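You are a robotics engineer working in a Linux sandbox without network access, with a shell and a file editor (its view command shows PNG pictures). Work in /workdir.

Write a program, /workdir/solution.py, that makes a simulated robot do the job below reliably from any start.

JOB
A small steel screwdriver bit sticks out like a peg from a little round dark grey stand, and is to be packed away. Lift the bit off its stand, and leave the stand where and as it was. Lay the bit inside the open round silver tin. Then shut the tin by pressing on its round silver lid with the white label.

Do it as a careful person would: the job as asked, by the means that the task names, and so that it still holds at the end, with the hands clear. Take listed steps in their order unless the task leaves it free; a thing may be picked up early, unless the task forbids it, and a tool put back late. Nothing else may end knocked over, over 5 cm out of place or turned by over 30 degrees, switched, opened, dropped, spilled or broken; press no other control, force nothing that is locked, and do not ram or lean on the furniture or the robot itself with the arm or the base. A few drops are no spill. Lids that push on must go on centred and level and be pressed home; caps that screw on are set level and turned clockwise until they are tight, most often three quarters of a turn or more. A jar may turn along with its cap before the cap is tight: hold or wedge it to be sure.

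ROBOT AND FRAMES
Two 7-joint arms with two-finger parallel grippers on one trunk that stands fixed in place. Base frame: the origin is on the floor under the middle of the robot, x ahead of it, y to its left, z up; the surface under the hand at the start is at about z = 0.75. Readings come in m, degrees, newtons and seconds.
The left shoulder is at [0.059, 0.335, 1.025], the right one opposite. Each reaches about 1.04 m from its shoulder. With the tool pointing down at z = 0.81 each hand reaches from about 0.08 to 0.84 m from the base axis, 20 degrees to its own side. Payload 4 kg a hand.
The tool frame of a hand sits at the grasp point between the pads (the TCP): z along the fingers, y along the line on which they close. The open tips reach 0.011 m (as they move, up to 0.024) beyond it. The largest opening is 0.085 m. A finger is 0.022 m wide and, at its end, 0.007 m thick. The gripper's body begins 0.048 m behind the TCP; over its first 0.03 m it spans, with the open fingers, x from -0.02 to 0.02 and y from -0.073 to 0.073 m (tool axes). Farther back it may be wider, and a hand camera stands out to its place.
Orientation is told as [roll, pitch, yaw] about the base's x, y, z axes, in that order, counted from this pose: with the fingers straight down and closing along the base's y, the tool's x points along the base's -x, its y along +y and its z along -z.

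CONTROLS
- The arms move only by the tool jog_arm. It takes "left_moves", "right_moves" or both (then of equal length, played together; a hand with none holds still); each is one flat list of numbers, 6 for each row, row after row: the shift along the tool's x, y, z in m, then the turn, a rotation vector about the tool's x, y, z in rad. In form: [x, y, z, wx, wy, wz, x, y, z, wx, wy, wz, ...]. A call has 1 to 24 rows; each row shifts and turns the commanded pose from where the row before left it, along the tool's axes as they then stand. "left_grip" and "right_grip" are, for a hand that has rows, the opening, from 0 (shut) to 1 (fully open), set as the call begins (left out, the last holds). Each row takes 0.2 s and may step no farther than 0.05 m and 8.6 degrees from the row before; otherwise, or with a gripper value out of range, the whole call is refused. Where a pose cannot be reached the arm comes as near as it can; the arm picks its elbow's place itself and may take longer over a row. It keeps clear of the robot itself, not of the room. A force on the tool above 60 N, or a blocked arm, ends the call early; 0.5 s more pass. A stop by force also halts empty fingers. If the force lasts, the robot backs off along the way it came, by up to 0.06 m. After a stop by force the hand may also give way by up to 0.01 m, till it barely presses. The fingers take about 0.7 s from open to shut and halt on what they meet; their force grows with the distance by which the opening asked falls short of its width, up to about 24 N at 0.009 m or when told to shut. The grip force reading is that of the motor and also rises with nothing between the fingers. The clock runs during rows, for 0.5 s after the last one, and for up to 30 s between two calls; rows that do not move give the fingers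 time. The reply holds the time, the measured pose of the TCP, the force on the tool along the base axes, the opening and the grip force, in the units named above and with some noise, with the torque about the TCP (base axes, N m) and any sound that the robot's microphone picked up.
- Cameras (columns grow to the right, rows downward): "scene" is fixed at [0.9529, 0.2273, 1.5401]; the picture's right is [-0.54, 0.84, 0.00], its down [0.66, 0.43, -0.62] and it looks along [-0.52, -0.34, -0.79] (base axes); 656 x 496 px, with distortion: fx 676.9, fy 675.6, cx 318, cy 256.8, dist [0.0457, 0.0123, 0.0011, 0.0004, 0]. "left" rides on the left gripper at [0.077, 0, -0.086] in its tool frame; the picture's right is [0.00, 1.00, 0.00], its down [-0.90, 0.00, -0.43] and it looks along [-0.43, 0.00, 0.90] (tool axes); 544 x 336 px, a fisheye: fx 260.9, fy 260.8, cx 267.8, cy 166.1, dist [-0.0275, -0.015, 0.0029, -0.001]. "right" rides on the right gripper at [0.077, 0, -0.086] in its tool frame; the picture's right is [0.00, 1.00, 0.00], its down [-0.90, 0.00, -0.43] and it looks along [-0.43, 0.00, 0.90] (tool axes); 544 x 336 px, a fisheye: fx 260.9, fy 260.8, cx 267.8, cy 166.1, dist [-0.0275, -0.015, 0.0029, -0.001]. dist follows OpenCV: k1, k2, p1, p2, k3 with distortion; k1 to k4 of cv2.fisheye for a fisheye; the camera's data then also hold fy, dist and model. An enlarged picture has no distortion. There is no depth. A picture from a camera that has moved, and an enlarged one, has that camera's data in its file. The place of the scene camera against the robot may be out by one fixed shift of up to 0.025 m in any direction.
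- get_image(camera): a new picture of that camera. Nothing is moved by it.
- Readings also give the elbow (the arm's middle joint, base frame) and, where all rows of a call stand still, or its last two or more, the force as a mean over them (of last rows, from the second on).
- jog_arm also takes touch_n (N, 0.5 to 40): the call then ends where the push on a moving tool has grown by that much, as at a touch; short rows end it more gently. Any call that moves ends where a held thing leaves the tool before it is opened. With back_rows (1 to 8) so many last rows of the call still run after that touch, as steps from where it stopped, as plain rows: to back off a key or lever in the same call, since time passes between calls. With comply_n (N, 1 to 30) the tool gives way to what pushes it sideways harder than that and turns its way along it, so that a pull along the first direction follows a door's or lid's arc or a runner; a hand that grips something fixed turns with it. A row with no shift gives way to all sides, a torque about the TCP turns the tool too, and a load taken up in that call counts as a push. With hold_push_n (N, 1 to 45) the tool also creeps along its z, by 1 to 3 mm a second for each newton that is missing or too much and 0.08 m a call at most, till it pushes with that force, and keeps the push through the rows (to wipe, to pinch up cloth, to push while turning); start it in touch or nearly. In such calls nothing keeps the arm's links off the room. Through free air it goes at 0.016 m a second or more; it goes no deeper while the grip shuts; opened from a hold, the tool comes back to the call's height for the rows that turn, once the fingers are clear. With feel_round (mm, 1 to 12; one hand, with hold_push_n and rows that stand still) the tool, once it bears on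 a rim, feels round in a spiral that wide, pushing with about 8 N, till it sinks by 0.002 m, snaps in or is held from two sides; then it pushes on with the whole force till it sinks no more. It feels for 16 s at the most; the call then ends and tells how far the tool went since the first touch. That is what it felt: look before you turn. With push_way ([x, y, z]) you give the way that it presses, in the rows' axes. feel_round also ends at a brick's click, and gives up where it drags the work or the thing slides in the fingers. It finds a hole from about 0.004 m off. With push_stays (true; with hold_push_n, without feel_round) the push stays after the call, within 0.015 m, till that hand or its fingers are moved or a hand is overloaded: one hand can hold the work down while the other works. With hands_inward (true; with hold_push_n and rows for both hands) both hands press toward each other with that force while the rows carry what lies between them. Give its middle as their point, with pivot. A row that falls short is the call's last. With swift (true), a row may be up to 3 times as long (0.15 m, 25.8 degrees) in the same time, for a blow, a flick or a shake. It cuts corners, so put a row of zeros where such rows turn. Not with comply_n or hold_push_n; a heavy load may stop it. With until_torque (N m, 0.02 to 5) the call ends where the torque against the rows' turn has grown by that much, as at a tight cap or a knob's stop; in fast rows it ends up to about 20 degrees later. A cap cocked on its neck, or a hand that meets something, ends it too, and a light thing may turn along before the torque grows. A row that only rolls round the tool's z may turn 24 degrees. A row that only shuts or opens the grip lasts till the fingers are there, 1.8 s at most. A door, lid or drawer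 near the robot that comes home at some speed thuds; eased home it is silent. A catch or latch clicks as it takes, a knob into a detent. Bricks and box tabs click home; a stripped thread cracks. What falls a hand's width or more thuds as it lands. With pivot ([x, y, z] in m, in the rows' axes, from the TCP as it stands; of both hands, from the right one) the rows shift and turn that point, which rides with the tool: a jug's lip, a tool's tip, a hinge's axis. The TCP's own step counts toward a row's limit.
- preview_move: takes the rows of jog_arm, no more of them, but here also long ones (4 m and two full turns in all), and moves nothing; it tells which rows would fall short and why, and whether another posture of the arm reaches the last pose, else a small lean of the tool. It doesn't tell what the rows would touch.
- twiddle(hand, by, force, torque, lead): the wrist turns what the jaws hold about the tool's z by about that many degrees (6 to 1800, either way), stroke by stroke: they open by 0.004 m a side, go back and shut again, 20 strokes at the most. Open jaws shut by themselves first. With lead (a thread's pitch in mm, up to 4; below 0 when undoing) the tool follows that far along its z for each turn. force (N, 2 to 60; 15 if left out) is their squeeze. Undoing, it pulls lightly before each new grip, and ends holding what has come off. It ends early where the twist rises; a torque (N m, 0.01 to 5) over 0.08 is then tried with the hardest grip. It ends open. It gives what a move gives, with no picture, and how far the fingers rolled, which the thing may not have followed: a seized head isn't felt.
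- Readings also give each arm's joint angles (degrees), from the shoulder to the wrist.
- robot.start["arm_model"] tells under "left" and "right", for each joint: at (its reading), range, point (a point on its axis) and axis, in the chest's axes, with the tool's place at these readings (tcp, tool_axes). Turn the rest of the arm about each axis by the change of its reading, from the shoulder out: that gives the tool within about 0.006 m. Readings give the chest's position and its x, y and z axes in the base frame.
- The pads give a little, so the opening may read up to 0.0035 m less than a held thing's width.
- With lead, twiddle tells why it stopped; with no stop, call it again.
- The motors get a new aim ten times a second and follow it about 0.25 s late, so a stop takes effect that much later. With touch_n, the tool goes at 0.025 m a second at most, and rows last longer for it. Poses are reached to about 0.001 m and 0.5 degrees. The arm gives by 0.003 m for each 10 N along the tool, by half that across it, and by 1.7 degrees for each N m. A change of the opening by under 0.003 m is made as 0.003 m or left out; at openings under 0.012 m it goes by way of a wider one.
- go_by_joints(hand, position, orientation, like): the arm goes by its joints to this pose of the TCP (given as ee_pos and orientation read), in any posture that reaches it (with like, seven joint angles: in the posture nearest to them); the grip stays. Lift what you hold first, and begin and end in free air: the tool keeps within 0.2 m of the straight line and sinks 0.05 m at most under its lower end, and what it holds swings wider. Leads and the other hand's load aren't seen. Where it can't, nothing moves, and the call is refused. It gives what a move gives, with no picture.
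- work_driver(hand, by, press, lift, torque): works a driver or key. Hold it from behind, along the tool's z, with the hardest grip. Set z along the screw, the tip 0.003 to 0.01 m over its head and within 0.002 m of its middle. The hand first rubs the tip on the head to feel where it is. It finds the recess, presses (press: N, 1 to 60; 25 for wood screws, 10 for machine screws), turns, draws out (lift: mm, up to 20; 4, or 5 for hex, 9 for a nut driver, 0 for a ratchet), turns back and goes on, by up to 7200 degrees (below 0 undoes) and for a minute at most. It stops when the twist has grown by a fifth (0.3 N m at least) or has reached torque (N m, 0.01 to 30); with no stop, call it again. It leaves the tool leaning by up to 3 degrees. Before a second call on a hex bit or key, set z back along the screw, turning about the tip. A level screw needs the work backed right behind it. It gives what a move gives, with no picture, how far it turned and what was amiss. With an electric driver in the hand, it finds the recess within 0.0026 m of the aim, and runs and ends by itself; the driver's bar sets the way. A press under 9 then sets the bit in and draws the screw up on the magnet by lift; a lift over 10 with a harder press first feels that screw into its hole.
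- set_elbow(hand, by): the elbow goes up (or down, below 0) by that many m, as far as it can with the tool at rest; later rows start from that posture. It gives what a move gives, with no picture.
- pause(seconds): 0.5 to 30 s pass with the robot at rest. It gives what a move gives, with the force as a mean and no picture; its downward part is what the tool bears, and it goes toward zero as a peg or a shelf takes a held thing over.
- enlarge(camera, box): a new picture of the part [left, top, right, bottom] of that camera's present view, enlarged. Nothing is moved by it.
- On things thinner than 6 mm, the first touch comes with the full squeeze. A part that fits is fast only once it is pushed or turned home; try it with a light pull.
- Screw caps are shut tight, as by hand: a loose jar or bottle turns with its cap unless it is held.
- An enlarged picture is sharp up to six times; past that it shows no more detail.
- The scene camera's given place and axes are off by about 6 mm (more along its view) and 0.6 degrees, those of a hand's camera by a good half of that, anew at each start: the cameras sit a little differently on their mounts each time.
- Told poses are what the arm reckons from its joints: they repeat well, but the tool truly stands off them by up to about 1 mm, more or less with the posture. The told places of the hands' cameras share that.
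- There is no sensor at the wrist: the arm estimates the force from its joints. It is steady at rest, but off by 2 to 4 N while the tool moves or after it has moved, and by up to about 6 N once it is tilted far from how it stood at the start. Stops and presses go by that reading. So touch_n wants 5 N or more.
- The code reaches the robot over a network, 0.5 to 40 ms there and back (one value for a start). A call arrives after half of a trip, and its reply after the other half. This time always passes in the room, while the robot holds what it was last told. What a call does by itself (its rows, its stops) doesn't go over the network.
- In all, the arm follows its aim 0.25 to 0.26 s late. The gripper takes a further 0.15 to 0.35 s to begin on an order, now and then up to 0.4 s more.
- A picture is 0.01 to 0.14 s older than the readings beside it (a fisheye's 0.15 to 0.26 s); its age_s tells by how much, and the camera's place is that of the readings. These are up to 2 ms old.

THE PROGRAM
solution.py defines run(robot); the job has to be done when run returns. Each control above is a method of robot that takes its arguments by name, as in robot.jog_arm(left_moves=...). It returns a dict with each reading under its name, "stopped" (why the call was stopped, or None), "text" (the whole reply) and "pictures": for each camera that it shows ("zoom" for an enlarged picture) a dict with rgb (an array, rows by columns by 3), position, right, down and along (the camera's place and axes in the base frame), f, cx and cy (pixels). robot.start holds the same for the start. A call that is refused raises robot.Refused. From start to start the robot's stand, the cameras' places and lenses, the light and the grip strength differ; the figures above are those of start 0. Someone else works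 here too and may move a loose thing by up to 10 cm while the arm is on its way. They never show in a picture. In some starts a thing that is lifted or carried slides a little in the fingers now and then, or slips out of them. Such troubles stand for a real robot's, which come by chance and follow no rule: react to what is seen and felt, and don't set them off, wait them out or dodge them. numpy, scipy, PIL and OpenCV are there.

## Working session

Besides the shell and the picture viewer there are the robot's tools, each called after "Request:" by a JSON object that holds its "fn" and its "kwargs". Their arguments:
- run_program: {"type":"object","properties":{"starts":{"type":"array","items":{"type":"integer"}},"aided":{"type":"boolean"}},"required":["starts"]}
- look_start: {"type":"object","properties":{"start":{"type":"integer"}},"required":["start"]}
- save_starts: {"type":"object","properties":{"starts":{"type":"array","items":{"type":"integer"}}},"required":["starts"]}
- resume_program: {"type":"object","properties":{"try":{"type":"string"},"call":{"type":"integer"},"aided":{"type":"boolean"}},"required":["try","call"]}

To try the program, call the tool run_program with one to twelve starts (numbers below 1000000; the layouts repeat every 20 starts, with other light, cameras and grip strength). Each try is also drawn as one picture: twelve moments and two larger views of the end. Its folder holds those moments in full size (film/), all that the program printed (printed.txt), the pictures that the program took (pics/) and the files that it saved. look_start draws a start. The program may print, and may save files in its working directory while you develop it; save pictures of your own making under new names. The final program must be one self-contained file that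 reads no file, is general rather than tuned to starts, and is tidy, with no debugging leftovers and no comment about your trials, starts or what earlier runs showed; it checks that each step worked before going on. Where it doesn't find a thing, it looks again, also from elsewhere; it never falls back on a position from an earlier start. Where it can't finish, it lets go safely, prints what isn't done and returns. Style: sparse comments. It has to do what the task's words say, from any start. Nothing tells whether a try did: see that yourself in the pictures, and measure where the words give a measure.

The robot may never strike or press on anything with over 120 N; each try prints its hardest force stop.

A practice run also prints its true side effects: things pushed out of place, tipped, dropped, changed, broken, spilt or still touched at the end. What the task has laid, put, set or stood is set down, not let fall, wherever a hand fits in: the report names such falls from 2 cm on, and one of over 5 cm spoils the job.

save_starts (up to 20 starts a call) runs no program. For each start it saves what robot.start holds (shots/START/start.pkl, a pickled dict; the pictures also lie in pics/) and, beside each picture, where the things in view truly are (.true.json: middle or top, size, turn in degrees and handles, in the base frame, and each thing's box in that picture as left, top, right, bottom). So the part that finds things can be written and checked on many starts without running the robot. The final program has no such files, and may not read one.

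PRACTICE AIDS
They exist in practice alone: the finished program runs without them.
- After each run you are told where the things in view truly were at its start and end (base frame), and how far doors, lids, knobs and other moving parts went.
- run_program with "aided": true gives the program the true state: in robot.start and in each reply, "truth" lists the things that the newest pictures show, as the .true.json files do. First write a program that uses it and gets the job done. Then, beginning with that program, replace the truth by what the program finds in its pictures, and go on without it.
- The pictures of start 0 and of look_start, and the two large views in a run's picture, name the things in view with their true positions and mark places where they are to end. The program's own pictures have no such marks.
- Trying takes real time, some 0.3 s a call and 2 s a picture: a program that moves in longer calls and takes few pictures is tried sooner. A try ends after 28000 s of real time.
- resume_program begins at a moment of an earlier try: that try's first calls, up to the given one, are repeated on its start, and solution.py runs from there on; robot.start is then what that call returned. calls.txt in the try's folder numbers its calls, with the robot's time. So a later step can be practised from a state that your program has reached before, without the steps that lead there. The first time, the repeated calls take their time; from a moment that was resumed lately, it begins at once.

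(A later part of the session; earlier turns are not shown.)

Request:
{"fn": "run_program", "kwargs": {"starts": [0,5], "aided": true}}

```text
start 0: the program ran to its end; ended at 144 s after 141 calls; force stops 0; side effects: none; picture: runs/009_start0/film.png
truly, at the start (base frame, m): bit stand middle [0.775, -0.15, 0.758], turned -90.0 degrees; cross bit middle [0.775, -0.15, 0.771], turned -90.0 degrees; spares tin middle [0.58, 0.02, 0.761], turned -90.0 degrees; tin lid middle [0.54, 0.13, 0.754], turned -90.0 degrees; flat bit middle [0.525, 0.084, 0.755], turned 83.0 degrees; lens cap middle [0.733, 0.267, 0.822], turned -78.0 degrees; precision screwdriver middle [0.59, 0.084, 0.757], turned 83.0 degrees; focus ring middle [0.742, 0.269, 0.822], turned to 20.0 degrees (shut 0.0, open 120.0); tilt foot middle [0.776, 0.344, 0.857], turned -78.0 degrees; video lead plug middle [0.72, -0.321, 0.755], turned 0.0 degrees; cross-head screwdriver middle [0.404, -0.5, 0.761], turned -90.0 degrees; projector middle [0.867, 0.38, 0.81], turned -78.0 degrees
truly, at the end (base frame, m): bit stand middle [0.775, -0.15, 0.758], turned -90.0 degrees; spares tin middle [0.582, 0.023, 0.761], turned -91.0 degrees; tin lid middle [0.582, 0.023, 0.77], turned -74.0 degrees; precision screwdriver middle [0.59, 0.084, 0.757], turned 83.0 degrees; flat bit middle [0.525, 0.084, 0.755], turned 83.0 degrees; cross-head screwdriver middle [0.404, -0.5, 0.761], turned -90.0 degrees; lens cap middle [0.733, 0.267, 0.822], turned -78.0 degrees; video lead plug middle [0.72, -0.321, 0.755], turned 0.0 degrees; focus ring middle [0.742, 0.269, 0.822], turned to 20.0 degrees (shut 0.0, open 120.0); mounting screw middle [0.843, -0.091, 0.758], turned 49.0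 degrees; mounting screw middle [0.851, -0.072, 0.758], turned -86.0 degrees; mounting screw middle [0.869, -0.08, 0.758], turned -130.0 degrees; mounting screw middle [0.86, -0.101, 0.758], turned -21.0 degrees; outer pliers handle middle [0.879, 0.085, 0.756], turned to -0.0 degrees (shut 0.0, open 172.0); screw dish middle [0.865, -0.095, 0.756], turned -86.0 degrees; inner pliers handle middle [0.885, 0.098, 0.756], turned to -0.0 degrees (shut 0.0, open 172.0)
truly, parts that move: focus ring turns from 0 (shut) to 120 (open) degrees: 20 at the start, 20 to 20 on the way, 20 at the end; outer pliers handle turns from 0 (shut) to 172 (open) degrees: -0 at the start, -0 to -0 on the way, -0 at the end; inner pliers handle turns from 0 (shut) to 172 (open) degrees: -0 at the start, -0 to -0 on the way, -0 at the end; first bracket arm slides from -46 (shut) to 24 (open) mm: -0 at the start, -0 to -0 on the way, -0 at the end; pliers jaw turns from 0 (shut) to 25 (open) degrees: 0 at the start, 0 to 0 on the way, 0 at the end
s in reach', 'every row is in reach': '', 'truth': [{'name': 'bit stand', 'centre': [0.775, -0.15, 0.758], 'size': [0.028, 0.028, 0.016], 'yaw': -90.0, 'tilt': 0, 'foot_top_z': [0.75, 0.766]}, {'name': 'cross bit', 'centre': [0.591, 0.023, 0.754], 'size': [0.004, 0.005, 0.026], 'yaw': 100.0, 'tilt': 90, 'foot_top_z': [0.751, 0.757]}, {'name': 'spares tin', 'centre': [0.582, 0.023, 0.761], 'size': [0.064, 0.064, 0.022], 'yaw': -91.0, 'tilt': 0, 'foot_top_z': [0.75, 0.772]}, {'name': 'tin lid', 'centre': [0.582, 0.023, 0.77], 'size': [0.069, 0.067, 0.008], 'yaw': -74.0, 'tilt': 0, 'foot_top_z': [0.766, 0.774]}, {'name': 'precision screwdriver', 'centre': [0.59, 0.084, 0.757], 'size': [0.019, 0.019, 0.12], 'yaw': 83.0, 'tilt': 92, 'foot_top_z': [0.743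, 0.771]}, {'name': 'flat bit', 'centre': [0.525, 0.084, 0.755], 'size': [0.004, 0.005, 0.026], 'yaw': 83.0, 'tilt': 92, 'foot_top_z': [0.752, 0.758]}, {'name': 'cross-head screwdriver', 'centre': [0.404, -0.5, 0.761], 'size': [0.025, 0.022, 0.188], 'yaw': -90.0, 'tilt': 90, 'foot_top_z': [0.75, 0.772]}, {'name': 'lens cap', 'centre': [0.733, 0.267, 0.822], 'size': [0.09, 0.09, 0.008], 'yaw': -78.0, 'tilt': 90, 'foot_top_z': [0.777, 0.867]}, {'name': 'video lead plug', 'centre': [0.72, -0.321, 0.755], 'size': [0.019, 0.01, 0.031], 'yaw': 0.0, 'tilt': 90, 'foot_top_z': [0.75, 0.759]}, {'name': 'focus ring', 'centre': [0.742, 0.269, 0.822], 'handles': [[0.743, 0.269, 0.822]], 'moves': 'turns', 'axis': [-0.98, -0.22, 0.0], 'pivot': [0.749, 0.27, 0.822], 'now': 20.0, 'shut_open': [0.0, 120.0]}, {'name': 'mounting screw', 'centre': [0.843, -0.091, 0.758], 'size': [0.01, 0.01, 0.012], 'yaw': 49.0, 'tilt': 68, 'foot_top_z': [0.75, 0.766]}, {'name': 'mounting screw', 'centre': [0.851, -0.072, 0.758], 'size': [0.01, 0.01, 0.012], 'yaw': -86.0, 'tilt': 68, 'foot_top_z': [0.75, 0.766]}, {'name': 'mounting screw', 'centre': [0.869, -0.08, 0.758], 'size': [0.01, 0.01, 0.012], 'yaw': -130.0, 'tilt': 68, 'foot_top_z': [0.75, 0.766]}, {'name': 'mounting screw', 'centre': [0.86, -0.101, 0.758], 'size': [0.01, 0.01, 0.012], 'yaw': -21.0, 'tilt': 68, 'foot_top_z': [0.75, 0.766]}, {'name': 'outer pliers handle', 'centre': [0.879, 0.085, 0.756], 'handles': [[0.859, 0.095, 0.756]], 'moves': 'turns', 'axis': [0.0, 0.0, 1.0], 'pivot': [0.919, 0.067, 0.75], 'now': -0.0, 'shut_open': [0.0, 172.0]}, {'name': 'screw dish', 'centre': [0.865, -0.095, 0.756], 'size': [0.09, 0.09, 0.012], 'yaw': -86.0, 'tilt': 0, 'foot_top_z': [0.75, 0.762]}]}

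start 5: the program ran to its end; ended at 148 s after 142 calls; force stops 0; side effects: none; picture: runs/009_start5/film.png
truly, at the start (base frame, m): bit stand middle [0.825, -0.1, 0.758], turned -90.0 degrees; cross bit middle [0.825, -0.1, 0.771], turned -90.0 degrees; spares tin middle [0.63, 0.07, 0.761], turned -90.0 degrees; tin lid middle [0.59, 0.18, 0.754], turned -90.0 degrees; cross-head screwdriver middle [0.454, -0.45, 0.761], turned -90.0 degrees; precision screwdriver middle [0.64, 0.134, 0.757], turned 83.0 degrees; lens cap middle [0.783, 0.317, 0.822], turned -78.0 degrees; focus ring middle [0.792, 0.319, 0.822], turned to 20.0 degrees (shut 0.0, open 120.0); tilt foot middle [0.826, 0.394, 0.857], turned -78.0 degrees
truly, at the end (base frame, m): bit stand middle [0.825, -0.1, 0.758], turned -90.0 degrees; spares tin middle [0.629, 0.068, 0.761], turned -90.0 degrees; tin lid middle [0.629, 0.068, 0.77], turned -65.0 degrees; precision screwdriver middle [0.64, 0.134, 0.757], turned 83.0 degrees; flat bit middle [0.575, 0.134, 0.755], turned 83.0 degrees; cross-head screwdriver middle [0.454, -0.45, 0.761], turned -90.0 degrees; lens cap middle [0.783, 0.317, 0.822], turned -78.0 degrees; focus ring middle [0.792, 0.319, 0.822], turned to 20.0 degrees (shut 0.0, open 120.0); mounting screw middle [0.893, -0.041, 0.758], turned 49.0 degrees; mounting screw middle [0.901, -0.022, 0.758], turned -86.0 degrees; mounting screw middle [0.919, -0.03, 0.758], turned -130.0 degrees; mounting screw middle [0.91, -0.051, 0.758], turned -21.0 degrees; outer pliers handle middle [0.929, 0.135, 0.756], turned to -0.0 degrees (shut 0.0, open 172.0); screw dish middle [0.915, -0.045, 0.756], turned -86.0 degrees; video lead plug middle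 [0.77, -0.271, 0.755], turned 0.0 degrees; inner pliers handle middle [0.935, 0.148, 0.756], turned to -0.0 degrees (shut 0.0, open 172.0)
truly, parts that move: focus ring turns from 0 (shut) to 120 (open) degrees: 20 at the start, 20 to 20 on the way, 20 at the end; outer pliers handle turns from 0 (shut) to 172 (open) degrees: -0 at the start, -0 to -0 on the way, -0 at the end; inner pliers handle turns from 0 (shut) to 172 (open) degrees: -0 at the start, -0 to -0 on the way, -0 at the end; pliers jaw turns from 0 (shut) to 25 (open) degrees: 0 at the start, 0 to 0 on the way, 0 at the end; first bracket arm slides from -46 (shut) to 24 (open) mm: -0 at the start, -0 to -0 on the way, -0 at the end
s in reach', 'every row is in reach': '', 'truth': [{'name': 'bit stand', 'centre': [0.825, -0.1, 0.758], 'size': [0.028, 0.028, 0.016], 'yaw': -90.0, 'tilt': 0, 'foot_top_z': [0.75, 0.766]}, {'name': 'cross bit', 'centre': [0.639, 0.072, 0.754], 'size': [0.004, 0.005, 0.026], 'yaw': 100.0, 'tilt': 90, 'foot_top_z': [0.751, 0.757]}, {'name': 'spares tin', 'centre': [0.629, 0.068, 0.761], 'size': [0.064, 0.064, 0.022], 'yaw': -90.0, 'tilt': 0, 'foot_top_z': [0.75, 0.772]}, {'name': 'tin lid', 'centre': [0.629, 0.068, 0.77], 'size': [0.069, 0.067, 0.008], 'yaw': -65.0, 'tilt': 0, 'foot_top_z': [0.766, 0.774]}, {'name': 'precision screwdriver', 'centre': [0.64, 0.134, 0.757], 'size': [0.019, 0.019, 0.12], 'yaw': 83.0, 'tilt': 92, 'foot_top_z': [0.743, 0.771]}, {'name': 'flat bit', 'centre': [0.575, 0.134, 0.755], 'size': [0.004, 0.005, 0.026], 'yaw': 83.0, 'tilt': 92, 'foot_top_z': [0.752, 0.758]}, {'name': 'cross-head screwdriver', 'centre': [0.454, -0.45, 0.761], 'size': [0.025, 0.022, 0.188], 'yaw': -90.0, 'tilt': 90, 'foot_top_z': [0.75, 0.772]}, {'name': 'lens cap', 'centre':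 [0.783, 0.317, 0.822], 'size': [0.09, 0.09, 0.008], 'yaw': -78.0, 'tilt': 90, 'foot_top_z': [0.777, 0.867]}, {'name': 'focus ring', 'centre': [0.792, 0.319, 0.822], 'handles': [[0.793, 0.319, 0.822]], 'moves': 'turns', 'axis': [-0.98, -0.22, 0.0], 'pivot': [0.799, 0.32, 0.822], 'now': 20.0, 'shut_open': [0.0, 120.0]}, {'name': 'mounting screw', 'centre': [0.893, -0.041, 0.758], 'size': [0.01, 0.01, 0.012], 'yaw': 49.0, 'tilt': 68, 'foot_top_z': [0.75, 0.766]}, {'name': 'mounting screw', 'centre': [0.901, -0.022, 0.758], 'size': [0.01, 0.01, 0.012], 'yaw': -86.0, 'tilt': 68, 'foot_top_z': [0.75, 0.766]}, {'name': 'mounting screw', 'centre': [0.919, -0.03, 0.758], 'size': [0.01, 0.01, 0.012], 'yaw': -130.0, 'tilt': 68, 'foot_top_z': [0.75, 0.766]}, {'name': 'mounting screw', 'centre': [0.91, -0.051, 0.758], 'size': [0.01, 0.01, 0.012], 'yaw': -21.0, 'tilt': 68, 'foot_top_z': [0.75, 0.766]}, {'name': 'outer pliers handle', 'centre': [0.929, 0.135, 0.756], 'handles': [[0.909, 0.145, 0.756]], 'moves': 'turns', 'axis': [0.0, 0.0, 1.0], 'pivot': [0.969, 0.117, 0.75], 'now': -0.0, 'shut_open': [0.0, 172.0]}, {'name': 'screw dish', 'centre': [0.915, -0.045, 0.756], 'size': [0.09, 0.09, 0.012], 'yaw': -86.0, 'tilt': 0, 'foot_top_z': [0.75, 0.762]}, {'name': 'video lead plug', 'centre': [0.77, -0.271, 0.755], 'size': [0.019, 0.01, 0.031], 'yaw': 0.0, 'tilt': 90, 'foot_top_z': [0.75, 0.759]}]}
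```

```bash
cd /workdir && ls && ls dev runs && wc -l solution.py dev/*.py && cat solution.py
```

```text
dev
pics
runs
shots
solution.py
start0
dev:
base.py
clear.py
clear2.py
kin.py
mont.py

runs:
002_start1
003_start1
004_start19
005_start1
006_start1
007_start1
008_start1
009_start0
009_start5
  214 solution.py
   81 dev/base.py
   72 dev/clear.py
   17 dev/clear2.py
   42 dev/kin.py
   15 dev/mont.py
  441 total
import numpy as np, cv2, pickle
from scipy.spatial.transform import Rotation as Rot
R0=np.diag([-1.,1,-1])
def pose(az,tilt=0,roll=0):
    return Rot.from_euler('ZYZ',[az,-tilt,roll],degrees=True).as_matrix()@R0
class B:
    def __init__(s,robot):
        s.r=robot; s.last=robot.start; s.truth={}
        s.note(robot.start); s.cmd={h:s.at(h) for h in ('left','right')}
    def note(s,r):
        if 'left_ee_pos' in r: s.last=r
        tr=r.get('truth')
        if tr:
            for t in (tr['things'] if isinstance(tr,dict) else tr): s.truth[t['name']]=t
        return r
    def at(s,h):
        return np.array(s.last[h+'_ee_pos']),Rot.from_euler('xyz',s.last[h+'_orientation'],degrees=True).as_matrix()@R0
    def rows(s,h,p,R,step=0.04,turn=8):
        p0,Ra=s.cmd[h]; R=Ra if R is None else R
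        w=Rot.from_matrix(Ra.T@R).as_rotvec()
        n=int(max(1,np.ceil(np.linalg.norm(p-p0)/step),np.ceil(np.degrees(np.linalg.norm(w))/turn)))
        out=[]
        for i in range(n):
            Ri=Ra@Rot.from_rotvec(w*i/n).as_matrix()
            out.append(np.r_[Ri.T@(p-p0)/n,w/n])
        return out
    def go(s,h,p,R=None,grip=None,step=0.04,turn=8,show=False,**kw):
        p=np.array(p,float)
        rows=s.rows(h,p,R,step,turn)
        for i in range(0,len(rows),24):
            a={h+'_moves':[float(v) for v in np.ravel(rows[i:i+24])]}
            if grip is not None:a[h+'_grip']=grip
            r=s.note(s.r.jog_arm(**a,**kw))
            if r['stopped']:break
        s.cmd[h]=s.at(h) if r['stopped'] else (p,s.cmd[h][1] if R is None else R)
        s.say(h,r,'go %s'%p.round(4))
        if show: print(r['text'])
        return r
    def joints(s,h,p,R,like):
        o=Rot.from_matrix(R@R0).as_euler('xyz',degrees=True)
        r=s.note(s.r.go_by_joints(hand=h,position=[float(v) for v in p],orientation=[float(v) for v in o],like=like))
        s.cmd[h]=(np.array(p),R); s.say(h,r,'joints %s %s'%(np.round(p,4),o.round(1)))
    def say(s,h,r,tag=''):
        print(tag,h,r['clock'],r[h+'_ee_pos'],r[h+'_orientation'],'F',r[h+'_force'],'gap',r[h+'_finger_gap'],r[h+'_grasp_force'],'q',r[h+'_joint angles'],r['stopped'],list(r.get('pictures',{})),[l for l in r['text'].split('\n') if not l.startswith(('left','right','chest','clock','stopped'))])
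    def grip(s,h,g,n=1):
        r=s.note(s.r.jog_arm(**{h+'_moves':[0.]*6*n,h+'_grip':g})); s.say(h,r,'grip'); return r
    def img(s,c):
        return s.note(s.r.get_image(camera=c))['pictures'][c]
    def zoom(s,c,pic,P,half):
        u=project(pic,np.array(P))[0]
        H,W=pic['rgb'].shape[:2]
        hy=half*H/W
        u=np.clip(u,[half,hy],[W-half,H-hy])
        r=s.note(s.r.enlarge(camera=c,box=[int(u[0]-half),int(u[1]-hy),int(u[0]+half),int(u[1]+hy)]))
        return r['pictures']['zoom']
def project(pic,P):
    d=np.atleast_2d(P)-pic['position']
    c=np.stack([d@pic['right'],d@pic['down'],d@pic['along']],-1)
    x,y=c[...,0]/c[...,2],c[...,1]/c[...,2]
    k=pic.get('dist')
    if k is not None and pic.get('model')=='fisheye':
        r=np.hypot(c[...,0],c[...,1])+1e-12;t=np.arctan2(r,c[...,2])
        s=t*(1+k[0]*t**2+k[1]*t**4+k[2]*t**6+k[3]*t**8)/r
        x,y=c[...,0]*s,c[...,1]*s
    elif k is not None:
        r2=x*x+y*y;s=1+k[0]*r2+k[1]*r2**2+k[4]*r2**3
        x,y=x*s+2*k[2]*x*y+k[3]*(r2+2*x*x),y*s+k[2]*(r2+2*y*y)+2*k[3]*x*y
    return np.stack([pic['f']*x+pic['cx'],pic.get('fy',pic['f'])*y+pic['cy']],-1)
def tip(g):
    return 0.011+np.sqrt(0.0571**2-(0.0375-(0.085-g)/2)**2)-0.0435
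def fine(b,h,p,R,**kw):
    b.go(h,p,R,**kw)
    for i in range(2):
        if np.linalg.norm(b.at(h)[0]-p)<0.0004:break
        b.go(h,p,R)
def tr(b,*names):
    for n in names:
        t=b.truth[n];print('   TRUE',n,t['centre'],t['yaw'],t['tilt'],t['foot_top_z'])

def corner(P,R,g):
    return np.array(P)-0.011*np.sign(-R[2,0])*R[:,0]-R[:,2]*tip(g)
SH={'left':np.array([.059,.335]),'right':np.array([.059,-.335])}
def radial(h,P):
    d=np.array(P[:2])-SH[h];return np.degrees(np.arctan2(d[1],d[0]))
def u(a):return np.array([np.cos(np.radians(a)),np.sin(np.radians(a)),0])
LOG=[]
def run(robot):
    try: job(robot)
    finally: pickle.dump(LOG,open('log.pkl','wb'))
def job(robot):
    b=B(robot)
    C=lambda n:np.array(b.truth[n]['centre'])
    names=['bit stand','cross bit','spares tin','tin lid']
    seen={n:C(n) for n in names if n in b.truth}
    def snap(h,tag,name=None,rad=None,full=True):
        b.note(robot.pause(seconds=0.5))
        p=b.img(h);z=None
        if name:
            P=C(name)+[0,0,0.011 if name=='spares tin' else 0]
            half=int(np.clip(260*rad/np.linalg.norm(P-p['position']),45,165))
            uu=np.clip(project(p,P)[0],[half,half],[544-half,336-half])
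            z=b.note(robot.enlarge(camera=h,box=[int(uu[0]-half),int(uu[1]-half),int(uu[0]+half),int(uu[1]+half)]))['pictures']['zoom']
        LOG.append(dict(tag=tag,h=h,pic=p,zoom=z,at=b.at(h),gap=b.last[h+'_finger_gap'],truth={n:dict(b.truth[n]) for n in names if n in b.truth}))
        for n in names:
            if n in b.truth:
                if n in seen and np.linalg.norm(seen[n]-C(n))>0.004:print('   MOVED',tag,n,seen[n],C(n),b.truth[n]['tilt'],b.truth[n]['yaw'])
                seen[n]=C(n)
    def aim(h,P,R,dist,off=0):
        d=R@Rot.from_euler('y',off,degrees=True).apply([-0.43,0,0.903])
        return np.array(P)-d*dist-R@[0.077,0,-0.086]
    def calib(h):
        a=radial(h,C('spares tin'));sg=1 if h=='right' else -1
        like=[20,60,-25,60,20,45,0]
        for i,(az,tilt,roll,dist,off) in enumerate([(a,25,180,0.18,0),(a,25,180,0.16,20),(a,25,-90*sg,0.18,0),(a-25*sg,25,-10*sg,0.21,0),(a,50,180,0.19,0)]):
            R=pose(az,tilt,roll);T=C('spares tin')+[0,0,0.011]
            P=aim(h,T,R,dist,off)
            if i==0:b.joints(h,P+[0,0,0.08],R,like)
            if i==4:
                Rm=pose(a,35,-90*sg);b.go(h,aim(h,T,Rm,0.2),Rm)
            b.go(h,P,R)
            snap(h,'cal%d'%i,'spares tin',0.045)
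            if i==0:
                z=b.note(robot.enlarge(camera=h,box=[140,170,400,300]))['pictures']['zoom'];LOG.append(dict(tag='fing',h=h,zoom=z,at=b.at(h),gap=b.last[h+'_finger_gap']))
    S=C('bit stand')
    if b.at('left')[0][1]<0.25: b.go('left',[0.45,0.3,1.0],None)
    calib('right')
    al=radial('left',S)-14;Rl=pose(al,63,180);Rr=pose(al+97,40,180)
    PR=corner([S[0],S[1],0.774],Rr,0.004)
    b.go('right',PR-0.05*Rr[:,2]+[0,0,0.04],Rr)
    snap('right','standR','bit stand',0.025)
    b.go('right',PR-0.12*Rr[:,2]+[0,0,0.06],Rr)
    calib('left')
    h='left'
    for k in range(3):
        S=C('bit stand');al=radial('left',S)-14;Rl=pose(al,63,180);Rr=pose(al+97,40,180)
        PL=corner([S[0],S[1],0.752],Rl,0.028);PR=corner([S[0],S[1],0.774],Rr,0.004)
        b.go(h,PL-0.04*Rl[:,2]+[0,0,0.04],Rl,grip=0.045/0.085)
        snap(h,'stand0','bit stand',0.025)
        if np.linalg.norm(C('bit stand')-S)>0.003:continue
        b.go(h,PL+[0,0,0.006],Rl,step=0.01)
        snap(h,'stand1','bit stand',0.025)
        if np.linalg.norm(C('bit stand')-S)<0.003:break
        b.go(h,PL+[0,0,0.05],Rl,step=0.01)
    b.go(h,PL,Rl,step=0.002)
    b.grip(h,0)
    snap(h,'stand2','bit stand',0.025)
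    h='right'
    b.go(h,PR+[0,0,0.04]-0.02*Rr[:,2],Rr,grip=0.013/0.085)
    b.go(h,PR+[0,0,0.015],Rr,step=0.01)
    snap(h,'bit0','bit stand',0.025)
    b.go(h,PR,Rr,step=0.003)
    b.grip(h,0)
    b.go(h,PR+[0,0,0.005],Rr,step=0.001)
    b.go(h,PR+[0,0,0.018],Rr,step=0.002)
    b.grip('left',0.045/0.085,4)
    b.go('left',PL-0.06*Rl[:,2]+[0,0,0.01],Rl,step=0.01)
    snap('left','stand3','bit stand',0.025)
    b.go('left',PL-0.22*Rl[:,2]+[0,0.08,0.04],Rl)
    at=lambda P,R:np.array(P)-R@[-0.011,0,tip(0.004)]
    T=C('spares tin');a=radial(h,T)-22
    E=np.r_[S[:2],0.795];M=np.r_[T[:2],0.795]+0.009*u(a)
    R1=pose(a+20,28,-90);R2=pose(a,25,0)
    b.go(h,at((E+M)/2,R1),R1,step=0.02)
    b.go(h,at(M-0.04*u(a),R2),R2,step=0.02)
    snap(h,'lay0','spares tin',0.045)
    T=C('spares tin');M=np.r_[T[:2],0.795]+0.009*u(a)
    b.go(h,at(M,R2),R2,step=0.02)
    snap(h,'lay1','spares tin',0.045)
    M[2]=0.766;b.go(h,at(M,R2),R2,step=0.005)
    M[2]=0.7595;b.go(h,at(M,R2),R2,step=0.001)
    b.grip(h,0.013/0.085,4)
    M[2]=0.80;b.go(h,at(M,R2),R2,step=0.01)
    R=pose(a+20,25,-90);b.go(h,aim(h,T,R,0.18),R,grip=1)
    snap(h,'laid','spares tin',0.045);tr(b,'cross bit','spares tin','bit stand')
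    b.go(h,[0.5,-0.3,0.95],R)
    h='left'
    R=pose(-75,25,180)
    for k in range(3):
        L=C('tin lid');G=corner(np.r_[L[:2],0.7515]-0.0015*u(-75),R,0.067)
        b.go(h,G+[0,0,0.08],R,grip=1)
        snap(h,'lid0','tin lid',0.045)
        if np.linalg.norm(C('tin lid')-L)>0.003:continue
        b.go(h,G+[0,0,0.02],R,step=0.02)
        snap(h,'lid1','tin lid',0.045)
        if np.linalg.norm(C('tin lid')-L)<0.003:break
    b.go(h,G,R,step=0.004)
    b.grip(h,0.058/0.085)
    snap(h,'lid2','tin lid',0.045)
    b.go(h,G+[0,0,0.03],R,step=0.006)
    T=C('spares tin');a=radial(h,T)-25;R=pose(a,25,180)
    P=corner(np.r_[T[:2],0.7515+0.03]-0.0015*u(a),R,0.067)
    b.go(h,P-0.075*u(a),R,step=0.015)
    snap(h,'put0','spares tin',0.045)
    T=C('spares tin');P=corner(np.r_[T[:2],0.7515+0.026]-0.0015*u(a),R,0.067)
    b.go(h,P,R,step=0.015)
    snap(h,'put1','tin lid',0.045);tr(b,'tin lid','spares tin')
    P[:2]=b.at(h)[0][:2]+(C('spares tin')-C('tin lid'))[:2]
    b.go(h,P-[0,0,0.012],R,step=0.001)
    snap(h,'put2','tin lid',0.045);tr(b,'tin lid','spares tin')
    b.grip(h,1,3)
    b.go(h,P+[0,0,0.04],R)
    snap(h,'put3','tin lid',0.045);tr(b,'tin lid','spares tin')
    b.grip(h,0.15,4)
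    T=C('spares tin');Q=corner(np.r_[T[:2],0.775],R,0.012)
    b.go(h,Q+[0,0,0.006],R)
    for d in (0.004,0.008,0.012,0.016,0.02,0.025,0.03):
        r=b.go(h,Q-[0,0,d],R,step=0.002)
        if 'snap' in r['text']:break
    b.go(h,Q+[0,0,0.01],R,step=0.005)
    b.go(h,Q+[0,0,0.06],R,grip=1)
    snap(h,'shut','tin lid',0.045);tr(b,'tin lid','spares tin')
    print(robot.preview_move(left_moves=[0,0,0.01,0,0,0,0.4,0.3,0,0,0,0])['text'] if 0 else '')
    r=robot.preview_move(left_moves=[0,0,-0.01,0,0,0,0.4,0.3,0,0,0,0]);print({k:v for k,v in r.items() if k!='pictures'})
    r=robot.preview_move(left_moves=[0,0,-0.01,0,0,0]);print({k:v for k,v in r.items() if k!='pictures'})
```

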